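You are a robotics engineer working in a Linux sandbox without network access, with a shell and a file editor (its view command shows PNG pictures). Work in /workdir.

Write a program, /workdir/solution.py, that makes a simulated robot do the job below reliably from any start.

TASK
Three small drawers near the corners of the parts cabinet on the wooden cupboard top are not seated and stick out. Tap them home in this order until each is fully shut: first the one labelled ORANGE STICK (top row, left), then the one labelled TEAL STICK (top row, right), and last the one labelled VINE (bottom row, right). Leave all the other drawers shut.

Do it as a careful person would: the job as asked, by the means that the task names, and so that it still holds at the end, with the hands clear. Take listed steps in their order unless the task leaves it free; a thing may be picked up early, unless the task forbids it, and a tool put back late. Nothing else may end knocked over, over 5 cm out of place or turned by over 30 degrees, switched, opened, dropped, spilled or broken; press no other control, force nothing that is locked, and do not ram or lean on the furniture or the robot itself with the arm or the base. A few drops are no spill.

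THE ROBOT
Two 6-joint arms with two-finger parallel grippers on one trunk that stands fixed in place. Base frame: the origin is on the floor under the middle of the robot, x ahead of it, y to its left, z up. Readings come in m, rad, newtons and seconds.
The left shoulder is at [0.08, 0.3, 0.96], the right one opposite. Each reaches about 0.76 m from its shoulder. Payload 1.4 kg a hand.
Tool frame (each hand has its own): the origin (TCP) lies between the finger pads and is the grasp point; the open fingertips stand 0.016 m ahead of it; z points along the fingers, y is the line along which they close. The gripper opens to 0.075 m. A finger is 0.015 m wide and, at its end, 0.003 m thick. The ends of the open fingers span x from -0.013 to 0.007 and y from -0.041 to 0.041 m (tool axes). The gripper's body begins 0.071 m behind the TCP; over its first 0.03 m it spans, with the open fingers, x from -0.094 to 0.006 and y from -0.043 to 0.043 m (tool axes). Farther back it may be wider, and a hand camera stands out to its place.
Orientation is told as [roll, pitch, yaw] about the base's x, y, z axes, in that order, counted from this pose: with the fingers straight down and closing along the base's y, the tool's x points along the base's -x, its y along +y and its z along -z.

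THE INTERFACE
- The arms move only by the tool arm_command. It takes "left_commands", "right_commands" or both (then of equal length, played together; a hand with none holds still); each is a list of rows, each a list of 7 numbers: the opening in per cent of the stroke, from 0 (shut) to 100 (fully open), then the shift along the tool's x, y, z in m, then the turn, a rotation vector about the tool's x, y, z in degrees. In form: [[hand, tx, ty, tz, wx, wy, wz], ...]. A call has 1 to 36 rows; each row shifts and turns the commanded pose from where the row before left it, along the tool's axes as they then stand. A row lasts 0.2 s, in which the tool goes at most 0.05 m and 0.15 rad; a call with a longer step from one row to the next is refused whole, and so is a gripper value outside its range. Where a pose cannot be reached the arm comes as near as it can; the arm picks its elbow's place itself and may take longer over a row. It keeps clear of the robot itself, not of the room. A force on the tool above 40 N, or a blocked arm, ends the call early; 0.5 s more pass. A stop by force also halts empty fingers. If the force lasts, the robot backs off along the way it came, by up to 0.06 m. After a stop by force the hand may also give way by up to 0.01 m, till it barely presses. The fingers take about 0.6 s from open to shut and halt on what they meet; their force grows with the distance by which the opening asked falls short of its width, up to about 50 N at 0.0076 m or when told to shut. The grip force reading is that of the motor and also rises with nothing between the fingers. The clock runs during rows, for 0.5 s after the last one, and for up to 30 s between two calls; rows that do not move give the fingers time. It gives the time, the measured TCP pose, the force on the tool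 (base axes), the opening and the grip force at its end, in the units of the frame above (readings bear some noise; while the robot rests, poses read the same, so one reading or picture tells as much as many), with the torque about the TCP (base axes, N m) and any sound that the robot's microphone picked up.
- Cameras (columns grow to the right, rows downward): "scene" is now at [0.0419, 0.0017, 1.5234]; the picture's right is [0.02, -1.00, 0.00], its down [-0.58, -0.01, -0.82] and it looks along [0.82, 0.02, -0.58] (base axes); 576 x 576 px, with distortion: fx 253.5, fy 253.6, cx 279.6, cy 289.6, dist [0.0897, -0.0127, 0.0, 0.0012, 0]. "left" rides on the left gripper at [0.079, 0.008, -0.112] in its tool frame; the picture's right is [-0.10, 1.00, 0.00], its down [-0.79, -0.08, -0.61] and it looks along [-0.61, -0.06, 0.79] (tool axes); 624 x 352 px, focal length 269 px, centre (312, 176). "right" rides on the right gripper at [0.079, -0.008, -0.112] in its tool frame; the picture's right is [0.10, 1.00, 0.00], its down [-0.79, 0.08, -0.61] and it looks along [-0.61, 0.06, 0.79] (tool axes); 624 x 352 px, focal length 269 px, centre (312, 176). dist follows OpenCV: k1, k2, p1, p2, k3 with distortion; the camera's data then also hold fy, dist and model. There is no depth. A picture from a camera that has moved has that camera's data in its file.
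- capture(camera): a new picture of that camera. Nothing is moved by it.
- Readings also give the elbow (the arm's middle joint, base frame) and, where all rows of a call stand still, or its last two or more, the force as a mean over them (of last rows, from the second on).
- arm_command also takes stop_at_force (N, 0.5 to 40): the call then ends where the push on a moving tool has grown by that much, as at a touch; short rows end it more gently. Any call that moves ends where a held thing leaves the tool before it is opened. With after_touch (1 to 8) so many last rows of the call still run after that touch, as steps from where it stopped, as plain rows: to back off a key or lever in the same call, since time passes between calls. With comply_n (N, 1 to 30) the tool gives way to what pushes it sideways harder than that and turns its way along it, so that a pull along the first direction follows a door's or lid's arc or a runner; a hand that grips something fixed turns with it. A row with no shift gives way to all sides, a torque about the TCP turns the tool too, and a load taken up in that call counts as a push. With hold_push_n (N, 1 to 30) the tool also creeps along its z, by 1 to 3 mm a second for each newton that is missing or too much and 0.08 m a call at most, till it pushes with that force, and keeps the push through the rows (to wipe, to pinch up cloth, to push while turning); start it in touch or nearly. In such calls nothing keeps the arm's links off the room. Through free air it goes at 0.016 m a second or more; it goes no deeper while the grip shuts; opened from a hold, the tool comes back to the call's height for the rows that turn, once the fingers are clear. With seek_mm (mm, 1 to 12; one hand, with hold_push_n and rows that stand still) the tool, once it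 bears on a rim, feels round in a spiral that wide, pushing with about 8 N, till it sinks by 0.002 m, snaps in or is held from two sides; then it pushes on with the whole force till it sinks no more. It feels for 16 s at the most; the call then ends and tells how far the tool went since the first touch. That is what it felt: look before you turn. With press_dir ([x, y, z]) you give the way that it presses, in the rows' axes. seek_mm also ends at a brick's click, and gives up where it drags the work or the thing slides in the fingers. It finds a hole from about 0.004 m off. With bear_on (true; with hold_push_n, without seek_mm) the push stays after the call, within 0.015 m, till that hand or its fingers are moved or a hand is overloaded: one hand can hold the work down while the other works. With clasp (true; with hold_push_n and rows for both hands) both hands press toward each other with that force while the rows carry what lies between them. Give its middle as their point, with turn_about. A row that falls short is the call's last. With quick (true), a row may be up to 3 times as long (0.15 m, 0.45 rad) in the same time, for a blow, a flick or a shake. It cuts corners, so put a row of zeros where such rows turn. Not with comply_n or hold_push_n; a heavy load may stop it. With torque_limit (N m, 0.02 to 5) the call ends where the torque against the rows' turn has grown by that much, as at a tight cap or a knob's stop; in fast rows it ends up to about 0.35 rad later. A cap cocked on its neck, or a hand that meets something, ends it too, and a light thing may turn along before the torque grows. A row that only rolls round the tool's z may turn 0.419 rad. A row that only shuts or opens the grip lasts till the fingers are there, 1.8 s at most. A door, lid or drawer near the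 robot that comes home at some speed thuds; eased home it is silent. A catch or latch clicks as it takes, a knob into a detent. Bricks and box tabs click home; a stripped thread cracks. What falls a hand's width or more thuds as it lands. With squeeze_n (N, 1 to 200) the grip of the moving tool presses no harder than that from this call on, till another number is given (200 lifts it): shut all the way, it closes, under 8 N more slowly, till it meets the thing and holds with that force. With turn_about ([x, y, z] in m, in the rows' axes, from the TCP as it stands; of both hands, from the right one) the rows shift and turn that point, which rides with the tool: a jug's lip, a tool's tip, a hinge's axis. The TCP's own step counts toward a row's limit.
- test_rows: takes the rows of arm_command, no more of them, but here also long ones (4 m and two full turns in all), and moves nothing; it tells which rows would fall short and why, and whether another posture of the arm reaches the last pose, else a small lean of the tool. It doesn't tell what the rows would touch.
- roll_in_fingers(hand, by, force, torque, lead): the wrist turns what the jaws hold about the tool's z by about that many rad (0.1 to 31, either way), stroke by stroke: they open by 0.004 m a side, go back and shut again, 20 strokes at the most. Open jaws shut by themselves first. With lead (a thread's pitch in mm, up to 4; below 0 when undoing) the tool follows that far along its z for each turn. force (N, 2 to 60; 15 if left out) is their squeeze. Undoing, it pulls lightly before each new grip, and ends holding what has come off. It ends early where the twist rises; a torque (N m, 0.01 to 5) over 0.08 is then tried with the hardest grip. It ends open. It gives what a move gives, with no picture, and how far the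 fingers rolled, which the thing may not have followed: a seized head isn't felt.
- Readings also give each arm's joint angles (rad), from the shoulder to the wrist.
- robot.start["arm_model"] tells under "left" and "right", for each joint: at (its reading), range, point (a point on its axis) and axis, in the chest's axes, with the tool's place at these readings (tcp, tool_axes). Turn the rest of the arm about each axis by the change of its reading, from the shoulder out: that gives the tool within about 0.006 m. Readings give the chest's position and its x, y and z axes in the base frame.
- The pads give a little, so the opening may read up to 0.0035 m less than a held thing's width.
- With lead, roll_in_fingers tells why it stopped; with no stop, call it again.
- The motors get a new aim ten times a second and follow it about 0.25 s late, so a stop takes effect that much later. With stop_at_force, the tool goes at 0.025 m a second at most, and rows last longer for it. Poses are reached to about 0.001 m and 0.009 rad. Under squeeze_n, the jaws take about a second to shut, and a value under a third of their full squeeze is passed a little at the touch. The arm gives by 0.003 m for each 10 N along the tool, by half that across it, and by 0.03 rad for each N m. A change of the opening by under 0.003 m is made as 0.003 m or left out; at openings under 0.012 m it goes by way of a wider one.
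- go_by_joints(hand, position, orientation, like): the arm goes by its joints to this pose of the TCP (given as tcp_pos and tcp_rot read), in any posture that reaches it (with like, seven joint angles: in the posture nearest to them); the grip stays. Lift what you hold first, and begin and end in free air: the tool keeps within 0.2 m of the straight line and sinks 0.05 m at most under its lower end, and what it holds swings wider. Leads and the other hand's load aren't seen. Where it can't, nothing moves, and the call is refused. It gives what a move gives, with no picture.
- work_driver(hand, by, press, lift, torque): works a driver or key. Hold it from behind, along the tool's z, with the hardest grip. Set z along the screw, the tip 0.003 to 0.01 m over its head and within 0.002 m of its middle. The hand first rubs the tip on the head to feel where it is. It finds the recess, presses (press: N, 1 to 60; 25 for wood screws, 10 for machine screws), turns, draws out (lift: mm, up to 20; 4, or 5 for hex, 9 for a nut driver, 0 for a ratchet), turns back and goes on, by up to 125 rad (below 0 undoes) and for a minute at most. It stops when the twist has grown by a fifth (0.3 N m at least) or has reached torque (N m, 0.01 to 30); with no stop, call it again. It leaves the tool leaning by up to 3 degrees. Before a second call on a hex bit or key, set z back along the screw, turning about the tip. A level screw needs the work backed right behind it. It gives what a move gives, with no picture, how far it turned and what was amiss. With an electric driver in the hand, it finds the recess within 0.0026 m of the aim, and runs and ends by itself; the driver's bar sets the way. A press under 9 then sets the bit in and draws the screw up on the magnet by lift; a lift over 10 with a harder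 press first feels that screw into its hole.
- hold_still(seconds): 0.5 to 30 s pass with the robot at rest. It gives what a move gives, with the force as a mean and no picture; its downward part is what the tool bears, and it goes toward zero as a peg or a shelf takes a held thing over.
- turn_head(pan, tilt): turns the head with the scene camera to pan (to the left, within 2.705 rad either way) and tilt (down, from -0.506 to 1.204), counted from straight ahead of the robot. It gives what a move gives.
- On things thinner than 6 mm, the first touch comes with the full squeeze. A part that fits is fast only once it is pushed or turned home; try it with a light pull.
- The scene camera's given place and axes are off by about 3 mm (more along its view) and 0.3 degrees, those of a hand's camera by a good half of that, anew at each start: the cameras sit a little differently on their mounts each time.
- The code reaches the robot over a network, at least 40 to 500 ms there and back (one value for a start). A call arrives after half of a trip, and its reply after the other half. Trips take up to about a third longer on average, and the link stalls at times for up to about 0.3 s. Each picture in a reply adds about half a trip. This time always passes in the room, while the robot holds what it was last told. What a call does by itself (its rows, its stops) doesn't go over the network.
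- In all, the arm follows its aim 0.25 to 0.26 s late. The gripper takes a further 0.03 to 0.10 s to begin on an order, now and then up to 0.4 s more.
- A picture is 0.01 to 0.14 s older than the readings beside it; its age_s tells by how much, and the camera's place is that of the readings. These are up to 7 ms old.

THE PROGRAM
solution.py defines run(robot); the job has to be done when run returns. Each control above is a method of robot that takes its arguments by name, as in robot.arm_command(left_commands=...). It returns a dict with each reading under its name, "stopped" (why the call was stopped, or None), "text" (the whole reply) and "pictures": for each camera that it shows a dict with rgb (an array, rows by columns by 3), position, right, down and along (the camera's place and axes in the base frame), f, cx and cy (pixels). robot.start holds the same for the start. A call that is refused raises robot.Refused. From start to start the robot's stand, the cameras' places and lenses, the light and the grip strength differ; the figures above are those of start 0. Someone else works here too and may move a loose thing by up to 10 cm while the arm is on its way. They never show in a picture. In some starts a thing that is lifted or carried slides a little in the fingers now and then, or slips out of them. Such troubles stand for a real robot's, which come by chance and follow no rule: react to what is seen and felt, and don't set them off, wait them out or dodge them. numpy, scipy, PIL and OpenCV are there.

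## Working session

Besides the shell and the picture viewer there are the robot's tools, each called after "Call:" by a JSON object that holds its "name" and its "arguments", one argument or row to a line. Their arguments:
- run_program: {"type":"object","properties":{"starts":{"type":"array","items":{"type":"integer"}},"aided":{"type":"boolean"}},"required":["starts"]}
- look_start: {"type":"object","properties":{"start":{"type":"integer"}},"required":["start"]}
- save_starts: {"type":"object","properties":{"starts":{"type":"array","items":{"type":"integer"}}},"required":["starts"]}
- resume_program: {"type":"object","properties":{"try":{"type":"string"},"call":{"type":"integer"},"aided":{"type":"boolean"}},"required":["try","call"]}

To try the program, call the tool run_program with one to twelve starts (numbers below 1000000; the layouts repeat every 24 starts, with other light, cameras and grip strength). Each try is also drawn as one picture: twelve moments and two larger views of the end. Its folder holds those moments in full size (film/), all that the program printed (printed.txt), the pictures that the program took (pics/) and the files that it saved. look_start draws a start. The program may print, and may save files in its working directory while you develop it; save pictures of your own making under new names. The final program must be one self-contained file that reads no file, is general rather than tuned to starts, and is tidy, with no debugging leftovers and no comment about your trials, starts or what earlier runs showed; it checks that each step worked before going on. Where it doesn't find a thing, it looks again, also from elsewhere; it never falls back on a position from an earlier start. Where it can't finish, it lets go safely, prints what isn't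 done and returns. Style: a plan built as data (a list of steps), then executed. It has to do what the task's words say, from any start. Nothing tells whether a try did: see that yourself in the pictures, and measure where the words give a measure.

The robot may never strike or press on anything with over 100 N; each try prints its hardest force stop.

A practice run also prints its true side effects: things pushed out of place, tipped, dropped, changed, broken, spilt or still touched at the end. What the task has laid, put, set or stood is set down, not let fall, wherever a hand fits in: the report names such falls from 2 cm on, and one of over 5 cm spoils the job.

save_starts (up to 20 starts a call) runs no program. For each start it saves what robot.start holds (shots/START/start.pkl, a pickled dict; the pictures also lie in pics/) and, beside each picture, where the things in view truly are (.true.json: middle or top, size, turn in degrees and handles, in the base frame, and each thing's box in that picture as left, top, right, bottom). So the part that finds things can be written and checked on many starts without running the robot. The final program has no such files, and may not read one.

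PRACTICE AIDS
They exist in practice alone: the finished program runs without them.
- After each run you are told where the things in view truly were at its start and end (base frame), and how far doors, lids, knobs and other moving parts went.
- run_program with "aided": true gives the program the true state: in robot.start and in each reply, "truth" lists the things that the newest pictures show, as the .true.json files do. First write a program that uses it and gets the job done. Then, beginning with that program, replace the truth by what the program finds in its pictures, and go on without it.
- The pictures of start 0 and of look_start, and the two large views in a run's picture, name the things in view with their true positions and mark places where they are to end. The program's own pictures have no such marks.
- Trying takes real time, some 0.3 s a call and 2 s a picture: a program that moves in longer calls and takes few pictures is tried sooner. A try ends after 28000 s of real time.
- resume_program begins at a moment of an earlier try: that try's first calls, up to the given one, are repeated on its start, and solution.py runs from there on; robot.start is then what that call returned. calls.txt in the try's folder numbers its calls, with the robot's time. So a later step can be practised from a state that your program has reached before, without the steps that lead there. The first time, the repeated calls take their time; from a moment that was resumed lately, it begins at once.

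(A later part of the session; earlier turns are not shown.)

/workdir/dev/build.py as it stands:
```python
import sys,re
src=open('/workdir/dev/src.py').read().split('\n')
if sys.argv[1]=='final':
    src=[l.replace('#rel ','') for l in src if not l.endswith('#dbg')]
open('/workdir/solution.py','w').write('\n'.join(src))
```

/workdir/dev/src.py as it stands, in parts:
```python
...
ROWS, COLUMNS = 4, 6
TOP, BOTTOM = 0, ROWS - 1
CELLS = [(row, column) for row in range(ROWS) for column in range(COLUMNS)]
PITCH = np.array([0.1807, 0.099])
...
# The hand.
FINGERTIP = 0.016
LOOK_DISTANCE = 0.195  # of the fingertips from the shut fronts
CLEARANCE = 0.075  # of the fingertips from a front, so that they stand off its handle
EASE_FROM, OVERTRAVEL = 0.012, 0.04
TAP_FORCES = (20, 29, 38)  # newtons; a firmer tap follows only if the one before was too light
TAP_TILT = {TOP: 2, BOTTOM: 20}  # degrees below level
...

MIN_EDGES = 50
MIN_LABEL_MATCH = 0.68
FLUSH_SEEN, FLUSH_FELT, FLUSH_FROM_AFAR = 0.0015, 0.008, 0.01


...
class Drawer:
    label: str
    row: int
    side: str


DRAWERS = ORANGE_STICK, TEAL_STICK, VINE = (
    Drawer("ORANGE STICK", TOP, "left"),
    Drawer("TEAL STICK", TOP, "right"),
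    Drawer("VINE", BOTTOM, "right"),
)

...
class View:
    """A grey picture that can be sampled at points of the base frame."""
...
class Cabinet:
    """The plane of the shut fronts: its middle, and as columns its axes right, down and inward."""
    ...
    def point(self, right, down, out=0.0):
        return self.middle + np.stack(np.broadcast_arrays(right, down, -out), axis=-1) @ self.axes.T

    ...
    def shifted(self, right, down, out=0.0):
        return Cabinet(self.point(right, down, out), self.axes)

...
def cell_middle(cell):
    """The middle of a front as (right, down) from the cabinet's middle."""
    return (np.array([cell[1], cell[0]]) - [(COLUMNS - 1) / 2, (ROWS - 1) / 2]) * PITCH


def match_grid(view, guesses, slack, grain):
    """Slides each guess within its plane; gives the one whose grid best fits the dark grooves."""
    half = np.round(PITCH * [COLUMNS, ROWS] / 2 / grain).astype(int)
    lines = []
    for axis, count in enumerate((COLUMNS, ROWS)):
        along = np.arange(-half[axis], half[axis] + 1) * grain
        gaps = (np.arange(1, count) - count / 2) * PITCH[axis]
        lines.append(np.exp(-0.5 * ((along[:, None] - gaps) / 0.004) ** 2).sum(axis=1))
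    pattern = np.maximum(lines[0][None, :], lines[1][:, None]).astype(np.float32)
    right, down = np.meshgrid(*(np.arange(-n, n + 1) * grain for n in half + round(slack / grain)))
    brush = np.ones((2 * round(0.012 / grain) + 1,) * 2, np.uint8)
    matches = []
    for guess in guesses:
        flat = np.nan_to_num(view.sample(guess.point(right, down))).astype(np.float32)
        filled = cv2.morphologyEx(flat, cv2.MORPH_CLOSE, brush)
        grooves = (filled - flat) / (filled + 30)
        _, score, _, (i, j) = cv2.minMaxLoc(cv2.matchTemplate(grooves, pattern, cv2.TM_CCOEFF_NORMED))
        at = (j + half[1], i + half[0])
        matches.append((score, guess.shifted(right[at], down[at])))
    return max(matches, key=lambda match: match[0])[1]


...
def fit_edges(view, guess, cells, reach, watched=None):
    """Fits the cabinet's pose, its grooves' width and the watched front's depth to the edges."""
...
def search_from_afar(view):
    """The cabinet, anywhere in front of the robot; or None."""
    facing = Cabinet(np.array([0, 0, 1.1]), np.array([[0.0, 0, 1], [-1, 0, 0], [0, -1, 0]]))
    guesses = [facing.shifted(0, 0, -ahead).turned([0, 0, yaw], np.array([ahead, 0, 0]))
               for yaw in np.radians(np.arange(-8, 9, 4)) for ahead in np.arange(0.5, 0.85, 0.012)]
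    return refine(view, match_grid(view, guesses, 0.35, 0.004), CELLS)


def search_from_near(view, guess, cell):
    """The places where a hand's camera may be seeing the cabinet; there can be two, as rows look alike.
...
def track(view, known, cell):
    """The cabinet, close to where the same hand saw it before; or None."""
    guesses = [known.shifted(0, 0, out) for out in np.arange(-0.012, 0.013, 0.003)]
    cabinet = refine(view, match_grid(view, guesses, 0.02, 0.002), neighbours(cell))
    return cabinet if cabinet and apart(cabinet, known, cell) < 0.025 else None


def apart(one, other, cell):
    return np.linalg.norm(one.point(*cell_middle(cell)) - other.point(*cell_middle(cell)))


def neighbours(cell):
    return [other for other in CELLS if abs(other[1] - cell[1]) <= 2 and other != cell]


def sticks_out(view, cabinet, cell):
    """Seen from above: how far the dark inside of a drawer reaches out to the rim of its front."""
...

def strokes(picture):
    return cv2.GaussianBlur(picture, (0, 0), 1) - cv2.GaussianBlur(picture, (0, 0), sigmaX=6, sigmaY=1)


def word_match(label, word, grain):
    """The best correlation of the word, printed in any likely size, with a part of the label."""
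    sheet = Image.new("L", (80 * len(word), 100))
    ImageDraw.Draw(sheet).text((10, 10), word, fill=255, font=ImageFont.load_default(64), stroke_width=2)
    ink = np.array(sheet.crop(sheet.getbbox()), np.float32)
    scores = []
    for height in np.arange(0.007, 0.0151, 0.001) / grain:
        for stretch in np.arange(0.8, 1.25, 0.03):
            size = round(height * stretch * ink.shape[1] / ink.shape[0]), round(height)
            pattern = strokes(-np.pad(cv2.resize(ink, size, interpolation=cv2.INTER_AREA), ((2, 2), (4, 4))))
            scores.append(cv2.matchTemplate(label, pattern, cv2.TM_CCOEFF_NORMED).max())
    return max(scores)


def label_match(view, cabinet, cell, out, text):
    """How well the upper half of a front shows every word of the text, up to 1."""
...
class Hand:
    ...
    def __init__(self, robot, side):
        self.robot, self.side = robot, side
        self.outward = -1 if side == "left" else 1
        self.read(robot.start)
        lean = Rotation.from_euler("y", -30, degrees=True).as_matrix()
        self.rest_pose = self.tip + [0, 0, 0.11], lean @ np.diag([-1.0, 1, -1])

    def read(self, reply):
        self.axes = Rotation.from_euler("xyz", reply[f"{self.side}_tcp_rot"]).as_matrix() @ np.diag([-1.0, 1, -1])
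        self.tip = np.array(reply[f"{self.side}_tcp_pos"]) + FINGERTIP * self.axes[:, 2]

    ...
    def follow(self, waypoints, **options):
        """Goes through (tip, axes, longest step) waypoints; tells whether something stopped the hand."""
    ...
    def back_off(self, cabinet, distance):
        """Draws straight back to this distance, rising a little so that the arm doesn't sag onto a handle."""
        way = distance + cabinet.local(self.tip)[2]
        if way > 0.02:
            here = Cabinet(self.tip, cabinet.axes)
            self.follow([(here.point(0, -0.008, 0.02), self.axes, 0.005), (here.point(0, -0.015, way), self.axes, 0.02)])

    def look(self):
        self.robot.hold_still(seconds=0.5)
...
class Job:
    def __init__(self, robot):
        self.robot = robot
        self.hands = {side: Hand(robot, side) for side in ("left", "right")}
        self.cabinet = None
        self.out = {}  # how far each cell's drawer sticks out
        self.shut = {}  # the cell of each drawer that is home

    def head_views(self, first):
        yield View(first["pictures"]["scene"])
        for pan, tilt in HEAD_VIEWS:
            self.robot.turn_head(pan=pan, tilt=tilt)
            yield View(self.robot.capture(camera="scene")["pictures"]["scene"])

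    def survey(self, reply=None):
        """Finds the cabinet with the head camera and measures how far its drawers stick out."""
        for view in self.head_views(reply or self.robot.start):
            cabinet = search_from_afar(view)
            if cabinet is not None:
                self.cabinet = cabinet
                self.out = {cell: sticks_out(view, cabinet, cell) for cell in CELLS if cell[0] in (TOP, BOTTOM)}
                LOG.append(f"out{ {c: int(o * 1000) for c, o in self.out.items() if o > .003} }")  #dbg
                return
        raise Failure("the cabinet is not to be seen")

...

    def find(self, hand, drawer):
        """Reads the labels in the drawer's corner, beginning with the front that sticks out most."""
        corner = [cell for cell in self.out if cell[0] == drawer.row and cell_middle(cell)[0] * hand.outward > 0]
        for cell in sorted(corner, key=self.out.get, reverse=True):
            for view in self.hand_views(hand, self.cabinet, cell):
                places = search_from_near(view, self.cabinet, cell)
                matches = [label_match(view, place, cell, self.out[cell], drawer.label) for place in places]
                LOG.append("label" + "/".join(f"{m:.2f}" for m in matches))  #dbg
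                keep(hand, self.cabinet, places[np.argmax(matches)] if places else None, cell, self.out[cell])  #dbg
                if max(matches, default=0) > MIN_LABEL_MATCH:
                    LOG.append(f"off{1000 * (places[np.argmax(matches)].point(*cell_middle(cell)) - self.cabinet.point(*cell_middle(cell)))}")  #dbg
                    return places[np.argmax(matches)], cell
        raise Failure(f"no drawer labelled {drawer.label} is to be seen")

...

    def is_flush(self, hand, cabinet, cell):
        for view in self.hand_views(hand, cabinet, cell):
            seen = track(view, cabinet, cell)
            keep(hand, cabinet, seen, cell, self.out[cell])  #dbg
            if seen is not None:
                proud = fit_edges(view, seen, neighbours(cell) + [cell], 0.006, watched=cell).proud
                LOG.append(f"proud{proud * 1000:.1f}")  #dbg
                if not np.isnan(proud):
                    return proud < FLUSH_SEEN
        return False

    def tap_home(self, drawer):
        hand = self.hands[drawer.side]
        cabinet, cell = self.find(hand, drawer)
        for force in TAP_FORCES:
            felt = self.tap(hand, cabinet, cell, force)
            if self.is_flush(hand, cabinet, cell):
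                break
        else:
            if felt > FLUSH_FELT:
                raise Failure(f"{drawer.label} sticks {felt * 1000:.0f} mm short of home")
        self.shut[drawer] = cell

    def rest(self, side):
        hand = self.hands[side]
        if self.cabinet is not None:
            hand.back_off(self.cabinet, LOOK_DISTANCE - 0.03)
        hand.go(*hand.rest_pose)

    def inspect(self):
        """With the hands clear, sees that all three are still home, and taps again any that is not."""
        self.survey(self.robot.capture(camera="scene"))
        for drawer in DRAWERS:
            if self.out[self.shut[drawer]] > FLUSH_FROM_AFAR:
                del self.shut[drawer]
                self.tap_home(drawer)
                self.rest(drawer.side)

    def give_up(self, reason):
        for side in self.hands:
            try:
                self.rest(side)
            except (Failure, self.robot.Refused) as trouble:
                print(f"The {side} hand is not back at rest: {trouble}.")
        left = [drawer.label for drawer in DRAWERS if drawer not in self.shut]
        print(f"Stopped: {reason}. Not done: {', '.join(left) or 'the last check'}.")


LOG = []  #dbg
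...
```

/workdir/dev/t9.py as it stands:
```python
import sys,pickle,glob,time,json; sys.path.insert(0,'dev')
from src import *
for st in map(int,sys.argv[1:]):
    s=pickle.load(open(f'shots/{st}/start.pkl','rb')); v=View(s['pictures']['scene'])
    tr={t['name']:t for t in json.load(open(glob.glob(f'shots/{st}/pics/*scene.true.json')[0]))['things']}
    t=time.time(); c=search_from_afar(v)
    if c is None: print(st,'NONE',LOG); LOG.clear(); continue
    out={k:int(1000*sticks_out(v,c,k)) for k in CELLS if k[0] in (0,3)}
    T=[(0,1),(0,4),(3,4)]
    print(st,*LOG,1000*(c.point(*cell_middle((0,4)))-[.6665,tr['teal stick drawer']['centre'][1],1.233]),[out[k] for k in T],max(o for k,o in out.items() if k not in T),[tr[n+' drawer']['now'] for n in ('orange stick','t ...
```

```bash
cd /workdir && cat > dev/t11.py <<'E'
import sys,pickle; sys.path.insert(0,'dev')
from src import *
rng=np.random.default_rng(0)
def deg(p,blur,noise,gain):
    im=p['rgb'].astype(np.float32)
    if blur: im=cv2.GaussianBlur(im,(0,0),blur)
    im=im*gain+rng.normal(0,noise,im.shape)
    return View({**p,'rgb':np.clip(im,0,255).astype(np.uint8)})
names={(0,1):'ORANGE STICK',(0,4):'TEAL STICK',(3,4):'VINE'}
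conds={'blur.7':(.7,0,1),'blur1.1':(1.1,0,1),'noise12':(0,12,1),'dark.4':(0,4,.4),'bright1.5':(0,0,1.5)}
for st in sys.argv[1:]:
    K=pickle.load(open(f'runs/010_start{st}/kept.pkl','rb'))
    sp={**pickle.load(open(f'shots/{int(st)%20}/start.pkl','rb'))['pictures']['scene']}
    for cn,c in conds.items():
        res=[]
        v=deg(sp,*c); cab=search_from_afar(v)
        res.append(f"scene {LOG[-1]} {cab and [int(1000*sticks_out(v,cab,k)) for k in names]} {cab and max(int(1000*sticks_out(v,cab,k)) for k in CELLS if k[0] in (0,3) and k not in names)}")
        for i in (0,3,6):
            p,g,s,cell,out=K[i]; v=deg(p,*c); pl=search_from_near(v,Cabinet(*g),cell)
            m=[label_match(v,x,cell,out,names[cell]) for x in pl]
            r='none' if not pl else '%.2f(%d)'%(max(m),1000*apart(pl[np.argmax(m)],Cabinet(*s),cell))
            p,g,s,cell,out=K[i+2]; v=deg(p,*c); t=track(v,Cabinet(*g),cell)
            res.append(r+' '+LOG[-1]+(' p%.1f'%(1000*fit_edges(v,t,neighbours(cell)+[cell],.006,watched=cell).proud) if t else ' lost'))
        print(st,'%-9s'%cn,' | '.join(res),flush=True)
E
(OMP_NUM_THREADS=1 python dev/t11.py 808 1010 > /tmp/a.txt &  OMP_NUM_THREADS=1 python dev/t11.py 1111 1212 > /tmp/b.txt; wait); cat /tmp/a.txt /tmp/b.txt
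```

```text
808 blur.7    scene sup292 [53, 52, 51] 0 | 0.69(0) sup121 p0.2 | 0.86(0) sup112 p0.1 | 0.87(0) sup140 p0.1
808 blur1.1   scene sup195 [54, 53, 52] 0 | 0.61(0) sup109 p0.0 | 0.78(0) sup99 p-0.0 | 0.78(0) sup138 p-0.1
808 noise12   scene sup298 [52, 51, 51] 1 | 0.75(0) sup130 p0.2 | 0.90(0) sup115 p-0.1 | 0.91(0) sup139 p0.0
808 dark.4    scene sup304 [52, 51, 51] 1 | 0.77(0) sup129 p0.2 | 0.89(0) sup115 p-0.1 | 0.90(0) sup140 p0.0
808 bright1.5 scene sup305 [52, 51, 51] 1 | 1.00(98) sup109 p0.5 | 0.89(0) sup115 p-0.1 | 0.91(0) sup140 p0.0
1010 blur.7    scene sup301 [54, 55, 52] 0 | 0.77(0) sup133 p0.1 | 0.81(0) sup100 p0.1 | 0.79(0) sup129 p0.0
1010 blur1.1   scene sup228 [54, 55, 52] 0 | 0.67(0) sup120 p0.0 | 0.76(0) sup96 p-0.3 | 0.70(0) sup118 p-0.5
1010 noise12   scene sup308 [53, 54, 51] 1 | 0.81(0) sup136 p-0.2 | 0.84(0) sup106 p0.1 | 0.83(0) sup132 p0.3
1010 dark.4    scene sup307 [53, 54, 52] 1 | 0.81(0) sup136 p-0.2 | 0.85(0) sup106 p0.2 | 0.83(0) sup135 p0.2
1010 bright1.5 scene sup305 [52, 53, 51] 1 | 0.79(0) sup135 p0.1 | 0.86(0) sup107 p-0.0 | 0.85(0) sup134 p0.2
1111 blur.7    scene sup298 [52, 52, 51] 0 | 0.69(0) sup126 p0.1 | 0.86(0) sup113 p0.0 | 0.84(0) sup141 p0.2
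1111 blur1.1   scene sup223 [53, 52, 51] 0 | 0.60(0) sup118 p-0.2 | 0.78(0) sup103 p-0.1 | 0.76(0) sup141 p0.1
1111 noise12   scene sup311 [52, 51, 51] 1 | 0.74(0) sup135 p0.0 | 0.90(0) sup113 p-0.1 | 0.87(0) sup140 p0.1
1111 dark.4    scene sup311 [52, 51, 51] 1 | 0.76(0) sup134 p0.0 | 0.90(0) sup113 p-0.1 | 0.88(0) sup141 p0.1
1111 bright1.5 scene sup305 [51, 50, 51] 0 | 0.74(0) sup132 p0.3 | 0.81(0) sup113 p-0.0 | 1.00(98) sup138 p0.2
1212 blur.7    scene sup276 [54, 54, 53] 0 | 0.76(0) sup131 p0.0 | 0.88(0) sup106 p-0.1 | 0.90(0) sup131 p0.0
1212 blur1.1   scene sup140 [57, 57, 53] 0 | 0.68(0) sup121 p0.0 | 0.82(0) sup101 p0.1 | 0.82(0) sup130 p-0.0
1212 noise12   scene sup304 [53, 53, 53] 0 | 0.81(0) sup129 p-0.0 | 0.89(0) sup104 p-0.2 | 0.91(0) sup131 p-0.0
1212 dark.4    scene sup303 [53, 53, 53] 1 | 0.80(0) sup129 p-0.0 | 0.89(0) sup104 p-0.1 | 0.92(0) sup131 p-0.0
1212 bright1.5 scene sup284 [51, 51, 51] 0 | 0.80(98) sup125 p-0.1 | 0.85(0) sup105 p-0.2 | 0.91(0) sup131 p-0.1
```

Call:
{"name": "save_starts", "arguments": {
  "starts": [5001,5002,5003,5004,5005,5006,5007,5008,5009,5010,5011,5012,5013,5014,5015,5016,5017,5018,5019,5020]
}}

```text
shots/5001: start.pkl, pics/000_scene.true.json, pics/000_right.true.json, pics/000_left.true.json
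shots/5002: start.pkl, pics/000_scene.true.json, pics/000_right.true.json, pics/000_left.true.json
shots/5003: start.pkl, pics/000_scene.true.json, pics/000_right.true.json, pics/000_left.true.json
shots/5004: start.pkl, pics/000_scene.true.json, pics/000_right.true.json, pics/000_left.true.json
shots/5005: start.pkl, pics/000_scene.true.json, pics/000_right.true.json, pics/000_left.true.json
shots/5006: start.pkl, pics/000_scene.true.json, pics/000_right.true.json, pics/000_left.true.json
shots/5007: start.pkl, pics/000_scene.true.json, pics/000_right.true.json, pics/000_left.true.json
shots/5008: start.pkl, pics/000_scene.true.json, pics/000_right.true.json, pics/000_left.true.json
shots/5009: start.pkl, pics/000_scene.true.json, pics/000_right.true.json, pics/000_left.true.json
shots/5010: start.pkl, pics/000_scene.true.json, pics/000_right.true.json, pics/000_left.true.json
shots/5011: start.pkl, pics/000_scene.true.json, pics/000_right.true.json, pics/000_left.true.json
shots/5012: start.pkl, pics/000_scene.true.json, pics/000_right.true.json, pics/000_left.true.json
shots/5013: start.pkl, pics/000_scene.true.json, pics/000_right.true.json, pics/000_left.true.json
shots/5014: start.pkl, pics/000_scene.true.json, pics/000_right.true.json, pics/000_left.true.json
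shots/5015: start.pkl, pics/000_scene.true.json, pics/000_right.true.json, pics/000_left.true.json
shots/5016: start.pkl, pics/000_scene.true.json, pics/000_right.true.json, pics/000_left.true.json
shots/5017: start.pkl, pics/000_scene.true.json, pics/000_right.true.json, pics/000_left.true.json
shots/5018: start.pkl, pics/000_scene.true.json, pics/000_right.true.json, pics/000_left.true.json
shots/5019: start.pkl, pics/000_scene.true.json, pics/000_right.true.json, pics/000_left.true.json
shots/5020: start.pkl, pics/000_scene.true.json, pics/000_right.true.json, pics/000_left.true.json
```

```bash
cd /workdir && python - <<'E'
s=open('dev/src.py').read()
s=s.replace('''def match_grid(''','''def correlation(picture, pattern, noise):
    """Normalised correlation at each place; where the picture varies by less than the noise it is low."""
    pattern = pattern - pattern.mean()
    window = np.ones_like(pattern) / pattern.size
    mean, mean_square = (cv2.matchTemplate(values, window, cv2.TM_CCORR) for values in (picture, picture ** 2))
    spread = np.sqrt(np.maximum(mean_square - mean ** 2, noise ** 2))
    return cv2.matchTemplate(picture, pattern, cv2.TM_CCORR) / (pattern.size * pattern.std() * spread)


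def match_grid(''')
s=s.replace("cv2.minMaxLoc(cv2.matchTemplate(grooves, pattern, cv2.TM_CCOEFF_NORMED))","cv2.minMaxLoc(correlation(grooves, pattern, 0.02))")
s=s.replace("cv2.matchTemplate(label, pattern, cv2.TM_CCOEFF_NORMED).max()","correlation(label, pattern, 2).max()")
open('dev/src.py','w').write(s)
E
cat > dev/t12.py <<'E'
import sys,pickle,glob; sys.path.insert(0,'dev')
import src
from src import *
np.set_printoptions(precision=2)
rng=np.random.default_rng(0)
def deg(p,blur,noise,gain):
    im=p['rgb'].astype(np.float32)
    if blur: im=cv2.GaussianBlur(im,(0,0),blur)
    im=im*gain+rng.normal(0,noise,im.shape)
    return View({**p,'rgb':np.clip(im,0,255).astype(np.uint8)})
names={(0,1):'ORANGE STICK',(0,4):'TEAL STICK',(3,4):'VINE'}
conds=[(0,0,1),(1.1,0,1),(0,12,1),(0,0,1.5)]
Ks=[pickle.load(open(f'runs/010_start{st}/kept.pkl','rb')) for st in (808,1010,1111,1212)]
for sg,big in eval(sys.argv[1]):
    src.strokes=lambda p:cv2.GaussianBlur(p,(0,0),sg)-cv2.GaussianBlur(p,(0,0),sigmaX=big,sigmaY=sg)
    T=[];F=[]
    for c in conds:
        t=[];f=[]
        for K in Ks:
            for i in (0,3,6):
                p,g,s,cell,out=K[i]; v=deg(p,*c); cab=Cabinet(*s)
                t.append(label_match(v,cab,cell,out,names[cell]))
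                f.append(max(label_match(v,cab.shifted(0,r*PITCH[1]),cell,out,names[cell]) for r in (-1,1)))
        T.append(np.reshape(t,(-1,3)).min(0)); F.append(np.reshape(f,(-1,3)).max(0))
    print(sg,big,'true min',*T,'false max',*F,flush=True)
E
(OMP_NUM_THREADS=1 python dev/t12.py "[(1,6),(1.5,6)]" > /tmp/a.txt &  OMP_NUM_THREADS=1 python dev/t12.py "[(2,6),(1.5,10)]" > /tmp/b.txt; wait); cat /tmp/a.txt /tmp/b.txt
```

```text
1 6 true min [0.77 0.86 0.85] [0.6  0.75 0.7 ] [0.76 0.86 0.83] [0.58 0.79 0.84] false max [0.49 0.47 0.43] [0.39 0.47 0.43] [0.5  0.49 0.49] [0.5  0.47 0.49]
1.5 6 true min [0.82 0.89 0.87] [0.69 0.79 0.73] [0.81 0.88 0.86] [0.63 0.81 0.86] false max [0.57 0.55 0.56] [0.54 0.54 0.56] [0.53 0.62 0.63] [0.55 0.55 0.57]
2 6 true min [0.85 0.9  0.89] [0.74 0.83 0.75] [0.84 0.9  0.87] [0.68 0.83 0.87] false max [0.66 0.6  0.65] [0.66 0.58 0.65] [0.66 0.6  0.7 ] [0.59 0.61 0.65]
1.5 10 true min [0.84 0.89 0.87] [0.7  0.81 0.72] [0.81 0.88 0.86] [0.67 0.81 0.86] false max [0.59 0.55 0.65] [0.59 0.57 0.64] [0.55 0.57 0.66] [0.57 0.54 0.74]
```

```bash
cd /workdir && python - <<'E'
s=open('dev/src.py').read()
def rep(a,b):
    global s
    assert s.count(a)==1,(a,s.count(a)); s=s.replace(a,b)
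rep("MIN_EDGES = 50\nMIN_LABEL_MATCH = 0.68\nFLUSH_SEEN, FLUSH_FELT, FLUSH_FROM_AFAR = 0.0015, 0.008, 0.01\n",
"""# What counts as found, and as shut: by the hand's camera, by touch and by the head camera.
MIN_EDGES = 50
MIN_LABEL_MATCH = 0.58
FLUSH_SEEN, FLUSH_FELT, FLUSH_FROM_AFAR = 0.0015, 0.008, 0.01
""")
rep("FINGERTIP = 0.016\n","FINGERS_DOWN = np.diag([-1.0, 1, -1])  # the tool's axes at zero roll, pitch and yaw\nFINGERTIP = 0.016  # ahead of the TCP\n")
rep("EASE_FROM, OVERTRAVEL = 0.012, 0.04\n","EASE_FROM = 0.012  # short of home, from where a drawer is moved slowly\nOVERTRAVEL = 0.04  # aimed beyond home, as the arm gives under load\n")
rep("""        lean = Rotation.from_euler("y", -30, degrees=True).as_matrix()
        self.rest_pose = self.tip + [0, 0, 0.11], lean @ np.diag([-1.0, 1, -1])
""","""        lean = Rotation.from_euler("y", -30, degrees=True).as_matrix()
        self.rest_pose = self.tip + [0, 0, 0.11], lean @ FINGERS_DOWN
""")
rep(".as_matrix() @ np.diag([-1.0, 1, -1])",".as_matrix() @ FINGERS_DOWN")
rep("""        self.outward = -1 if side == "left" else 1\n""","""        self.outward = -1 if side == "left" else 1  # along the cabinet's right\n""")
rep("        self.shut = {}  # the cell of each drawer that is home\n","        self.home = set()\n")
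rep("""    def find(self, hand, drawer):
        \"\"\"Reads the labels in the drawer's corner, beginning with the front that sticks out most.\"\"\"
        corner = [cell for cell in self.out if cell[0] == drawer.row and cell_middle(cell)[0] * hand.outward > 0]
        for cell in sorted(corner, key=self.out.get, reverse=True):
""","""    def find(self, hand, drawer):
        \"\"\"Reads the labels in the drawer's corner, beginning with the front that sticks out most.\"\"\"
        for cell in sorted(drawer.corner(), key=self.out.get, reverse=True):
""")
rep("""    side: str

""","""    side: str

    def corner(self):
        \"\"\"The cells in its half of its row.\"\"\"
        first = 0 if self.side == "left" else COLUMNS // 2
        return [(self.row, first + column) for column in range(COLUMNS // 2)]

""")
rep("self.out = {cell: sticks_out(view, cabinet, cell) for cell in CELLS if cell[0] in (TOP, BOTTOM)}","self.out = {cell: sticks_out(view, cabinet, cell) for drawer in DRAWERS for cell in drawer.corner()}")
rep("        self.shut[drawer] = cell\n","        self.home.add(drawer)\n")
rep("""            if self.out[self.shut[drawer]] > FLUSH_FROM_AFAR:
                del self.shut[drawer]
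""","""            if max(self.out[cell] for cell in drawer.corner()) > FLUSH_FROM_AFAR:
                self.home.discard(drawer)
""")
rep("""        left = [drawer.label for drawer in DRAWERS if drawer not in self.shut]
        print(f"Stopped: {reason}. Not done: {', '.join(left) or 'the last check'}.")""","""        undone = [drawer.label for drawer in DRAWERS if drawer not in self.home]
        print(f"Stopped: {reason}. Not done: {', '.join(undone) or 'the last check'}.")""")
rep("""            self.follow([(here.point(0, -0.008, 0.02), self.axes, 0.005), (here.point(0, -0.015, way), self.axes, 0.02)])
""","""            self.follow([(here.point(0, -0.008, 0.02), self.axes, 0.005),
                         (here.point(0, -0.015, way), self.axes, 0.02)])
""")
rep("def strokes(picture):\n","def strokes(picture):\n    \"\"\"Keeps the letters' upright strokes; drops the shading and the label's long edges.\"\"\"\n")
rep("    def is_flush(self, hand, cabinet, cell):\n","    def is_flush(self, hand, cabinet, cell):\n        \"\"\"Whether the hand's camera shows the front level with its neighbours.\"\"\"\n")
rep("    def tap_home(self, drawer):\n","    def tap_home(self, drawer):\n        \"\"\"Taps until the front is seen flush; after the firmest tap, touch alone may tell.\"\"\"\n")
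rep("    def rest(self, side):\n","    def rest(self, side):\n        \"\"\"Parks a hand before the cupboard's edge, out of the head camera's way.\"\"\"\n")
rep("    def head_views(self, first):\n","    def head_views(self, first):\n        \"\"\"The picture of this reply, then one for each further turn of the head.\"\"\"\n")
open('dev/src.py','w').write(s)
E
python dev/build.py final && cat solution.py && awk 'length>120' solution.py; python -m pyflakes solution.py 2>&1 | head -3
```

```text
"""Taps the three unseated drawers of the parts cabinet home with the shut fingertips.

The head camera finds the cabinet's grid of fronts and sees which of them stick out. The hand's
own camera then finds the grid again, so that the aim does not rest on the arm's calibration,
reads the label, and after the tap measures whether the front lies flush with its neighbours.
"""
from dataclasses import dataclass

import cv2
import numpy as np
from PIL import Image, ImageDraw, ImageFont
from scipy.ndimage import map_coordinates
from scipy.optimize import least_squares
from scipy.spatial.transform import Rotation

# The cabinet. Lengths are in metres; a cell is (row, column), counted from the top left.
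ROWS, COLUMNS = 4, 6
TOP, BOTTOM = 0, ROWS - 1
CELLS = [(row, column) for row in range(ROWS) for column in range(COLUMNS)]
PITCH = np.array([0.1807, 0.099])
FRONT = PITCH - 0.007
TAP_HEIGHT = 0.021  # over a front's middle: between the handle and the upper edge

# The hand.
FINGERS_DOWN = np.diag([-1.0, 1, -1])  # the tool's axes at zero roll, pitch and yaw
FINGERTIP = 0.016  # ahead of the TCP
LOOK_DISTANCE = 0.195  # of the fingertips from the shut fronts
CLEARANCE = 0.075  # of the fingertips from a front, so that they stand off its handle
EASE_FROM = 0.012  # short of home, from where a drawer is moved slowly
OVERTRAVEL = 0.04  # aimed beyond home, as the arm gives under load
TAP_FORCES = (20, 29, 38)  # newtons; a firmer tap follows only if the one before was too light
TAP_TILT = {TOP: 2, BOTTOM: 20}  # degrees below level
LOOK_TILT = {TOP: 12, BOTTOM: 22}

# Places to look from: the head's (pan, tilt), and the hand's offset from a front
# (toward the cabinet's end, toward its middle row).
HEAD_VIEWS = [(0.0, 0.62), (0.0, 0.45), (0.25, 0.55), (-0.25, 0.55)]
HAND_VIEWS = [(0.055, 0.099), (0.03, 0.12), (0.075, 0.08)]

# What counts as found, and as shut: by the hand's camera, by touch and by the head camera.
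MIN_EDGES = 50
MIN_LABEL_MATCH = 0.58
FLUSH_SEEN, FLUSH_FELT, FLUSH_FROM_AFAR = 0.0015, 0.008, 0.01


@dataclass(frozen=True)
class Drawer:
    label: str
    row: int
    side: str

    def corner(self):
        """The cells in its half of its row."""
        first = 0 if self.side == "left" else COLUMNS // 2
        return [(self.row, first + column) for column in range(COLUMNS // 2)]


DRAWERS = ORANGE_STICK, TEAL_STICK, VINE = (
    Drawer("ORANGE STICK", TOP, "left"),
    Drawer("TEAL STICK", TOP, "right"),
    Drawer("VINE", BOTTOM, "right"),
)

PLAN = [
    ("survey",),
    ("rest", "left"),
    ("tap_home", ORANGE_STICK),
    ("rest", "left"),
    ("rest", "right"),
    ("tap_home", TEAL_STICK),
    ("tap_home", VINE),
    ("rest", "right"),
    ("inspect",),
]


class Failure(Exception):
    """A step could not be done."""


# Seeing

class View:
    """A grey picture that can be sampled at points of the base frame."""

    def __init__(self, picture):
        self.grey = cv2.cvtColor(np.ascontiguousarray(picture["rgb"]), cv2.COLOR_RGB2GRAY).astype(np.float32)
        self.bright = np.percentile(self.grey, 80)
        self.position = np.array(picture["position"], float)
        self.axes = np.array([picture[name] for name in ("right", "down", "along")], float)
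        self.focal = np.array([picture["f"], picture.get("fy", picture["f"])])
        self.centre = np.array([picture["cx"], picture["cy"]])
        self.dist = np.array(picture.get("dist", np.zeros(5)), float)

    def sample(self, points):
        """The grey values at these points, NaN where they lie outside the picture."""
        local = (points - self.position) @ self.axes.T
        depth = np.maximum(local[..., 2], 1e-3)
        x, y = local[..., 0] / depth, local[..., 1] / depth
        k1, k2, p1, p2, k3 = self.dist
        r2 = x * x + y * y
        radial = 1 + r2 * (k1 + r2 * (k2 + r2 * k3))
        u = self.centre[0] + self.focal[0] * (x * radial + 2 * p1 * x * y + p2 * (r2 + 2 * x * x))
        v = self.centre[1] + self.focal[1] * (y * radial + 2 * p2 * x * y + p1 * (r2 + 2 * y * y))
        grey = map_coordinates(self.grey, [v - 0.5, u - 0.5], order=1, cval=np.nan)
        return np.where(r2 < 4, grey, np.nan)


@dataclass
class Cabinet:
    """The plane of the shut fronts: its middle, and as columns its axes right, down and inward."""
    middle: np.ndarray
    axes: np.ndarray

    def point(self, right, down, out=0.0):
        return self.middle + np.stack(np.broadcast_arrays(right, down, -out), axis=-1) @ self.axes.T

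    def local(self, point):
        return (point - self.middle) @ self.axes

    def shifted(self, right, down, out=0.0):
        return Cabinet(self.point(right, down, out), self.axes)

    def turned(self, rotation_vector, pivot):
        turn = Rotation.from_rotvec(rotation_vector).as_matrix()
        return Cabinet(pivot + turn @ (self.middle - pivot), turn @ self.axes)


@dataclass
class Fit:
    cabinet: Cabinet
    support: int  # the number of edge points that agree with it
    proud: float  # how far the watched front stands out; NaN if its edges don't tell


def cell_middle(cell):
    """The middle of a front as (right, down) from the cabinet's middle."""
    return (np.array([cell[1], cell[0]]) - [(COLUMNS - 1) / 2, (ROWS - 1) / 2]) * PITCH


def correlation(picture, pattern, noise):
    """Normalised correlation at each place; where the picture varies by less than the noise it is low."""
    pattern = pattern - pattern.mean()
    window = np.ones_like(pattern) / pattern.size
    mean, mean_square = (cv2.matchTemplate(values, window, cv2.TM_CCORR) for values in (picture, picture ** 2))
    spread = np.sqrt(np.maximum(mean_square - mean ** 2, noise ** 2))
    return cv2.matchTemplate(picture, pattern, cv2.TM_CCORR) / (pattern.size * pattern.std() * spread)


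def match_grid(view, guesses, slack, grain):
    """Slides each guess within its plane; gives the one whose grid best fits the dark grooves."""
    half = np.round(PITCH * [COLUMNS, ROWS] / 2 / grain).astype(int)
    lines = []
    for axis, count in enumerate((COLUMNS, ROWS)):
        along = np.arange(-half[axis], half[axis] + 1) * grain
        gaps = (np.arange(1, count) - count / 2) * PITCH[axis]
        lines.append(np.exp(-0.5 * ((along[:, None] - gaps) / 0.004) ** 2).sum(axis=1))
    pattern = np.maximum(lines[0][None, :], lines[1][:, None]).astype(np.float32)
    right, down = np.meshgrid(*(np.arange(-n, n + 1) * grain for n in half + round(slack / grain)))
    brush = np.ones((2 * round(0.012 / grain) + 1,) * 2, np.uint8)
    matches = []
    for guess in guesses:
        flat = np.nan_to_num(view.sample(guess.point(right, down))).astype(np.float32)
        filled = cv2.morphologyEx(flat, cv2.MORPH_CLOSE, brush)
        grooves = (filled - flat) / (filled + 30)
        _, score, _, (i, j) = cv2.minMaxLoc(correlation(grooves, pattern, 0.02))
        at = (j + half[1], i + half[0])
        matches.append((score, guess.shifted(right[at], down[at])))
    return max(matches, key=lambda match: match[0])[1]


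def edge_shift(view, cabinet, spot, axis, sign, reach):
    """How far beyond this spot a light front gives way to a dark groove; None if it doesn't."""
    across = np.arange(-reach - 0.004, reach + 0.0041, 0.0005)
    offsets = np.meshgrid(sign * across, np.linspace(-0.006, 0.006, 7))
    profile = view.sample(cabinet.point(spot[0] + offsets[axis], spot[1] + offsets[1 - axis])).mean(axis=0)
    light, dark = profile[:4].mean(), profile.min()
    if not (dark < 0.55 * light and light > 0.5 * view.bright):
        return None
    level = (light + dark) / 2
    k = int(np.argmax(profile < level))
    if k < 4:
        return None
    shift = np.interp(level, profile[[k, k - 1]], across[[k, k - 1]])
    return shift if abs(shift) <= reach else None


def front_edges(view, cabinet, cells, reach):
    """Points on the fronts' edges, a row each: cell, axis, sign, nominal place, line of sight."""
    found = []
    for cell in cells:
        for axis, sign in ((0, -1), (0, 1), (1, -1), (1, 1)):
            for station in np.linspace(-0.32, 0.32, 5):
                spot = cell_middle(cell)
                spot[axis] += sign * FRONT[axis] / 2
                spot[1 - axis] += station * FRONT[1 - axis]
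                shift = edge_shift(view, cabinet, spot, axis, sign, reach)
                if shift is not None:
                    nominal = spot[axis]
                    spot[axis] += sign * shift
                    found.append((*cell, axis, sign, nominal, *(cabinet.point(*spot) - view.position)))
    return np.array(found).reshape(-1, 8)


def fit_edges(view, guess, cells, reach, watched=None):
    """Fits the cabinet's pose, its grooves' width and the watched front's depth to the edges."""
    edges = front_edges(view, guess, cells, reach)
    if len(edges) < MIN_EDGES / 2:
        return Fit(guess, 0, np.nan)
    axis, sign, nominal, rays = edges[:, 2].astype(int), edges[:, 3], edges[:, 4], edges[:, 5:]
    own = np.array([tuple(cell) == watched for cell in edges[:, :2]])

    def placed(unknowns):
        return guess.turned(unknowns[3:6], guess.middle).shifted(*unknowns[:3])

    def misfit(unknowns):
        cabinet, widening, proud = placed(unknowns), unknowns[6:8], unknowns[8]
        eye, way = cabinet.local(view.position), rays @ cabinet.axes
        hits = eye + way * ((-proud * own - eye[2]) / way[:, 2])[:, None]
        errors = hits[np.arange(len(hits)), axis] - nominal - sign * widening[axis]
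        return np.r_[errors, 0.02 * unknowns[:6], 0.01 * proud]

    best = least_squares(misfit, np.zeros(9), loss="cauchy", f_scale=0.0007, x_scale=0.01)
    agrees = np.abs(best.fun[:len(edges)]) < 0.001
    # Only the side edge that is turned away from the camera shows a front's depth truly.
    turned_away = own & (axis == 0) & (sign * (nominal - guess.local(view.position)[0]) > 0)
    proud = best.x[8] if (agrees & turned_away).sum() >= 3 else np.nan
    return Fit(placed(best.x), int(agrees.sum()), proud)


def refine(view, guess, cells):
    """The cabinet fitted to the edges near the guess, or None if too few of them agree."""
    for reach in (0.008, 0.006, 0.006, 0.004):
        fit = fit_edges(view, guess, cells, reach)
        guess = fit.cabinet
    return fit.cabinet if fit.support >= MIN_EDGES else None


def search_from_afar(view):
    """The cabinet, anywhere in front of the robot; or None."""
    facing = Cabinet(np.array([0, 0, 1.1]), np.array([[0.0, 0, 1], [-1, 0, 0], [0, -1, 0]]))
    guesses = [facing.shifted(0, 0, -ahead).turned([0, 0, yaw], np.array([ahead, 0, 0]))
               for yaw in np.radians(np.arange(-8, 9, 4)) for ahead in np.arange(0.5, 0.85, 0.012)]
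    return refine(view, match_grid(view, guesses, 0.35, 0.004), CELLS)


def search_from_near(view, guess, cell):
    """The places where a hand's camera may be seeing the cabinet; there can be two, as rows look alike.

    The search allows for the arm's readings being some degrees off, about a point near its elbow.
    """
    pivot = guess.point(*cell_middle(cell), 0.45)
    leans = np.radians(np.arange(-6, 7, 3))
    guesses = [guess.turned([roll, pitch, 0], pivot).shifted(0, 0, out)
               for roll in leans for pitch in leans for out in np.arange(-0.032, 0.033, 0.008)]
    rough = match_grid(view, guesses, 0.036, 0.003)
    fits = [refine(view, rough.shifted(0, rows * PITCH[1]), neighbours(cell)) for rows in (-1, 0, 1)]
    return [cabinet for cabinet in fits if cabinet and apart(cabinet, guess, cell) < PITCH[1]]


def track(view, known, cell):
    """The cabinet, close to where the same hand saw it before; or None."""
    guesses = [known.shifted(0, 0, out) for out in np.arange(-0.012, 0.013, 0.003)]
    cabinet = refine(view, match_grid(view, guesses, 0.02, 0.002), neighbours(cell))
    return cabinet if cabinet and apart(cabinet, known, cell) < 0.025 else None


def apart(one, other, cell):
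    return np.linalg.norm(one.point(*cell_middle(cell)) - other.point(*cell_middle(cell)))


def neighbours(cell):
    return [other for other in CELLS if abs(other[1] - cell[1]) <= 2 and other != cell]


def sticks_out(view, cabinet, cell):
    """Seen from above: how far the dark inside of a drawer reaches out to the rim of its front."""
    right, down = cell_middle(cell)
    outs = np.arange(0, 0.16, 0.001)
    across = right + np.linspace(-0.3, 0.3, 25) * FRONT[0]
    rim = np.percentile(view.sample(cabinet.point(across, down - FRONT[1] / 2, outs[:, None])), 30, axis=1)
    row = view.sample(cabinet.point(np.linspace(-0.5, 0.5, 60), down + np.linspace(-0.04, 0.04, 9)[:, None]))
    return outs[np.argmax(rim > 0.55 * np.nanpercentile(row, 70))]


def strokes(picture):
    """Keeps the letters' upright strokes; drops the shading and the label's long edges."""
    return cv2.GaussianBlur(picture, (0, 0), 1) - cv2.GaussianBlur(picture, (0, 0), sigmaX=6, sigmaY=1)


def word_match(label, word, grain):
    """The best correlation of the word, printed in any likely size, with a part of the label."""
    sheet = Image.new("L", (80 * len(word), 100))
    ImageDraw.Draw(sheet).text((10, 10), word, fill=255, font=ImageFont.load_default(64), stroke_width=2)
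    ink = np.array(sheet.crop(sheet.getbbox()), np.float32)
    scores = []
    for height in np.arange(0.007, 0.0151, 0.001) / grain:
        for stretch in np.arange(0.8, 1.25, 0.03):
            size = round(height * stretch * ink.shape[1] / ink.shape[0]), round(height)
            pattern = strokes(-np.pad(cv2.resize(ink, size, interpolation=cv2.INTER_AREA), ((2, 2), (4, 4))))
            scores.append(correlation(label, pattern, 2).max())
    return max(scores)


def label_match(view, cabinet, cell, out, text):
    """How well the upper half of a front shows every word of the text, up to 1."""
    grain = 0.0005
    right, down = np.meshgrid(np.arange(-0.065, 0.065, grain), np.arange(-0.04, 0, grain))
    flat = view.sample(cabinet.shifted(*cell_middle(cell), out).point(right, down))
    label = strokes(np.nan_to_num(flat).astype(np.float32))
    return min(word_match(label, word, grain) for word in text.split())


# Moving

class Hand:
    """One arm, moved by its fingertips, with the fingers shut."""

    def __init__(self, robot, side):
        self.robot, self.side = robot, side
        self.outward = -1 if side == "left" else 1  # along the cabinet's right
        self.read(robot.start)
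        lean = Rotation.from_euler("y", -30, degrees=True).as_matrix()
        self.rest_pose = self.tip + [0, 0, 0.11], lean @ FINGERS_DOWN

    def read(self, reply):
        self.axes = Rotation.from_euler("xyz", reply[f"{self.side}_tcp_rot"]).as_matrix() @ FINGERS_DOWN
        self.tip = np.array(reply[f"{self.side}_tcp_pos"]) + FINGERTIP * self.axes[:, 2]

    def pointing(self, cabinet, tilt):
        """Tool axes that point at the cabinet, with the camera on the outer side, clear of the handles."""
        along = np.array([0, np.sin(np.radians(tilt)), np.cos(np.radians(tilt))])
        camera = np.array([self.outward, 0, 0])
        return cabinet.axes @ np.column_stack([camera, np.cross(along, camera), along])

    def follow(self, waypoints, **options):
        """Goes through (tip, axes, longest step) waypoints; tells whether something stopped the hand."""
        tip, axes, rows = self.tip, self.axes, []
        for goal, goal_axes, stride in waypoints:
            shift = goal - tip - FINGERTIP * (goal_axes[:, 2] - axes[:, 2])
            turn = Rotation.from_matrix(axes.T @ goal_axes).as_rotvec()
            count = int(max(np.linalg.norm(shift) / stride, np.linalg.norm(turn) / 0.12)) + 1
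            for _ in range(count):
                rows.append(np.r_[0, axes.T @ shift / count, np.degrees(turn / count)].tolist())
                axes = axes @ Rotation.from_rotvec(turn / count).as_matrix()
            tip = goal
        for first in range(0, len(rows), 36):
            reply = self.robot.arm_command(**{f"{self.side}_commands": rows[first:first + 36]}, **options)
            self.read(reply)
            if reply["stopped"]:
                return True
        return False

    def go(self, tip, axes):
        """A move through free air that has to arrive."""
        for _ in range(3):
            if self.follow([(tip, axes, 0.025)]):
                raise Failure(f"the {self.side} hand was stopped on its way")
            skew = Rotation.from_matrix(self.axes.T @ axes).magnitude()
            if np.linalg.norm(self.tip - tip) < 0.02 and skew < 0.08:
                return
        raise Failure(f"the {self.side} hand cannot reach its place")

    def back_off(self, cabinet, distance):
        """Draws straight back to this distance, rising a little so that the arm doesn't sag onto a handle."""
        way = distance + cabinet.local(self.tip)[2]
        if way > 0.02:
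            here = Cabinet(self.tip, cabinet.axes)
            self.follow([(here.point(0, -0.008, 0.02), self.axes, 0.005),
                         (here.point(0, -0.015, way), self.axes, 0.02)])

    def look(self):
        self.robot.hold_still(seconds=0.5)
        return View(self.robot.capture(camera=self.side)["pictures"][self.side])


# The job

class Job:
    def __init__(self, robot):
        self.robot = robot
        self.hands = {side: Hand(robot, side) for side in ("left", "right")}
        self.cabinet = None
        self.out = {}  # how far each cell's drawer sticks out
        self.home = set()

    def head_views(self, first):
        """The picture of this reply, then one for each further turn of the head."""
        yield View(first["pictures"]["scene"])
        for pan, tilt in HEAD_VIEWS:
            self.robot.turn_head(pan=pan, tilt=tilt)
            yield View(self.robot.capture(camera="scene")["pictures"]["scene"])

    def survey(self, reply=None):
        """Finds the cabinet with the head camera and measures how far its drawers stick out."""
        for view in self.head_views(reply or self.robot.start):
            cabinet = search_from_afar(view)
            if cabinet is not None:
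                self.cabinet = cabinet
                self.out = {cell: sticks_out(view, cabinet, cell) for drawer in DRAWERS for cell in drawer.corner()}
                return
        raise Failure("the cabinet is not to be seen")

    def hand_views(self, hand, cabinet, cell):
        """Looks at a front from one place after another."""
        right, down = cell_middle(cell)
        distance = max(LOOK_DISTANCE, self.out[cell] + CLEARANCE + 0.04)
        axes = hand.pointing(cabinet, LOOK_TILT[cell[0]])
        for aside, toward_middle in HAND_VIEWS:
            aim = cabinet.point(right + hand.outward * aside, down - np.sign(down) * toward_middle)
            hand.go(aim - axes[:, 2] * distance / (axes[:, 2] @ cabinet.axes[:, 2]), axes)
            yield hand.look()

    def find(self, hand, drawer):
        """Reads the labels in the drawer's corner, beginning with the front that sticks out most."""
        for cell in sorted(drawer.corner(), key=self.out.get, reverse=True):
            for view in self.hand_views(hand, self.cabinet, cell):
                places = search_from_near(view, self.cabinet, cell)
                matches = [label_match(view, place, cell, self.out[cell], drawer.label) for place in places]
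                if max(matches, default=0) > MIN_LABEL_MATCH:
                    return places[np.argmax(matches)], cell
        raise Failure(f"no drawer labelled {drawer.label} is to be seen")

    def tap(self, hand, cabinet, cell, force):
        """Slides the drawer in and eases it against its stop; gives how far out the fingertips ended."""
        right, down = cell_middle(cell) - [0, TAP_HEIGHT]
        start = self.out[cell] + CLEARANCE
        hand.go(cabinet.point(right, down, start), hand.pointing(cabinet, TAP_TILT[cell[0]]))
        cabinet = track(hand.look(), cabinet, cell) or cabinet
        axes = hand.pointing(cabinet, TAP_TILT[cell[0]])
        way = [(start - 0.02, 0.02), (EASE_FROM, 0.03), (-OVERTRAVEL, 0.002)]
        hand.follow([(cabinet.point(right, down, out), axes, stride) for out, stride in way], stop_at_force=force)
        felt = -cabinet.local(hand.tip)[2]
        hand.back_off(cabinet, start)
        return felt

    def is_flush(self, hand, cabinet, cell):
        """Whether the hand's camera shows the front level with its neighbours."""
        for view in self.hand_views(hand, cabinet, cell):
            seen = track(view, cabinet, cell)
            if seen is not None:
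                proud = fit_edges(view, seen, neighbours(cell) + [cell], 0.006, watched=cell).proud
                if not np.isnan(proud):
                    return proud < FLUSH_SEEN
        return False

    def tap_home(self, drawer):
        """Taps until the front is seen flush; after the firmest tap, touch alone may tell."""
        hand = self.hands[drawer.side]
        cabinet, cell = self.find(hand, drawer)
        for force in TAP_FORCES:
            felt = self.tap(hand, cabinet, cell, force)
            if self.is_flush(hand, cabinet, cell):
                break
        else:
            if felt > FLUSH_FELT:
                raise Failure(f"{drawer.label} sticks {felt * 1000:.0f} mm short of home")
        self.home.add(drawer)

    def rest(self, side):
        """Parks a hand before the cupboard's edge, out of the head camera's way."""
        hand = self.hands[side]
        if self.cabinet is not None:
            hand.back_off(self.cabinet, LOOK_DISTANCE - 0.03)
        hand.go(*hand.rest_pose)

    def inspect(self):
        """With the hands clear, sees that all three are still home, and taps again any that is not."""
        self.survey(self.robot.capture(camera="scene"))
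        for drawer in DRAWERS:
            if max(self.out[cell] for cell in drawer.corner()) > FLUSH_FROM_AFAR:
                self.home.discard(drawer)
                self.tap_home(drawer)
                self.rest(drawer.side)

    def give_up(self, reason):
        for side in self.hands:
            try:
                self.rest(side)
            except (Failure, self.robot.Refused) as trouble:
                print(f"The {side} hand is not back at rest: {trouble}.")
        undone = [drawer.label for drawer in DRAWERS if drawer not in self.home]
        print(f"Stopped: {reason}. Not done: {', '.join(undone) or 'the last check'}.")


def run(robot):
    job = Job(robot)
    try:
        for action, *arguments in PLAN:
            getattr(job, action)(*arguments)
    except (Failure, robot.Refused) as reason:
        job.give_up(reason)
    else:
        print("All three drawers are home.")
python3.13: No module named pyflakes
```

```bash
cd /workdir && (OMP_NUM_THREADS=1 python dev/t9.py $(seq 5001 5020) > /tmp/a.txt &  OMP_NUM_THREADS=1 python dev/t9.py $(seq 0 19) > /tmp/b.txt; wait); cat /tmp/a.txt; awk '{print $2}' /tmp/b.txt | tr '\n' ' '
```

```text
5001 sup314 [1.3 2.2 3.5] [52, 51, 51] 2  2.8s
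5002 sup293 [ 2.2  3.1 -0.7] [51, 53, 51] 0  2.8s
5003 sup305 [-10.4   2.9   1.9] [53, 53, 51] 1  2.9s
5004 sup316 [-9.8 -1.3  4.2] [51, 51, 50] 1  2.9s
5005 sup303 [ 4.3  2.5 -2.2] [53, 52, 53] 1  3.1s
5006 sup305 [-4.8 -2.5 -1.8] [52, 53, 52] 1  3.1s
5007 sup309 [-3.9 -4.7 -1. ] [52, 52, 51] 0  3.1s
5008 sup290 [-1.7 -2.1 -4. ] [53, 54, 52] 1  3.0s
5009 sup290 [ 3.1 -1.2 -4.2] [51, 51, 50] 0  3.0s
5010 sup299 [-5.9 -4.1  0. ] [53, 52, 53] 0  3.0s
5011 sup302 [-2.4 -4.   2.2] [50, 51, 50] 0  3.0s
5012 sup309 [-2.8 -1.9 -0.1] [54, 53, 51] 1  3.0s
5013 sup299 [ 1.9 -1.5 -0.5] [51, 52, 52] 1  3.0s
5014 sup310 [-5.5 -4.8  2.2] [52, 53, 50] 0  3.1s
5015 sup294 [-0.6 -1.8  0.9] [53, 52, 52] 1  2.9s
5016 sup296 [-6.6 -4.5  1.2] [53, 54, 52] 2  3.0s
5017 sup300 [-5.9  2.7 -0.1] [52, 51, 51] 0  3.0s
5018 sup301 [ 2.7  1.6 -2.7] [53, 52, 51] 1  3.0s
5019 sup295 [ 3.  -6.1 -0.8] [53, 52, 51] 1  3.0s
5020 sup315 [1.9 0.9 1.7] [52, 53, 52] 1  2.9s
sup312 sup323 sup297 sup287 sup292 sup313 sup290 sup314 sup305 sup306 sup307 sup311 sup304 sup309 sup309 sup304 sup309 sup303 sup300 sup297 
```

```bash
cd /workdir && sed -i "s/being some degrees off, about a point near its elbow\./being some degrees off, about a point back along the arm./" dev/src.py && python dev/build.py final && grep -c "dbg\|LOG\|pickle\|truth" solution.py; (OMP_NUM_THREADS=1 python dev/t11.py 808 1010 > /tmp/a.txt &  OMP_NUM_THREADS=1 python dev/t11.py 1111 1212 > /tmp/b.txt; wait); cat /tmp/a.txt /tmp/b.txt | grep "bright\|blur1.1"
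```

```text
0
808 blur1.1   scene sup195 [54, 53, 52] 0 | 0.61(0) sup109 p0.0 | 0.78(0) sup99 p-0.0 | 0.78(0) sup138 p-0.1
808 bright1.5 scene sup305 [52, 51, 51] 1 | 0.58(0) sup109 p0.5 | 0.89(0) sup115 p-0.1 | 0.91(0) sup140 p0.0
1010 blur1.1   scene sup228 [54, 55, 52] 0 | 0.67(0) sup120 p0.0 | 0.76(0) sup96 p-0.3 | 0.70(0) sup118 p-0.5
1010 bright1.5 scene sup305 [52, 53, 51] 1 | 0.79(0) sup135 p0.1 | 0.86(0) sup107 p-0.0 | 0.85(0) sup134 p0.2
1111 blur1.1   scene sup223 [53, 52, 51] 0 | 0.60(0) sup118 p-0.2 | 0.78(0) sup103 p-0.1 | 0.76(0) sup141 p0.1
1111 bright1.5 scene sup305 [51, 50, 51] 0 | 0.74(0) sup132 p0.3 | 0.81(0) sup113 p-0.0 | 0.84(0) sup138 p0.2
1212 blur1.1   scene sup140 [57, 57, 53] 0 | 0.68(0) sup121 p0.0 | 0.82(0) sup101 p0.1 | 0.82(0) sup130 p-0.0
1212 bright1.5 scene sup284 [51, 51, 51] 0 | 0.70(0) sup125 p-0.1 | 0.85(0) sup105 p-0.2 | 0.91(0) sup131 p-0.1
```

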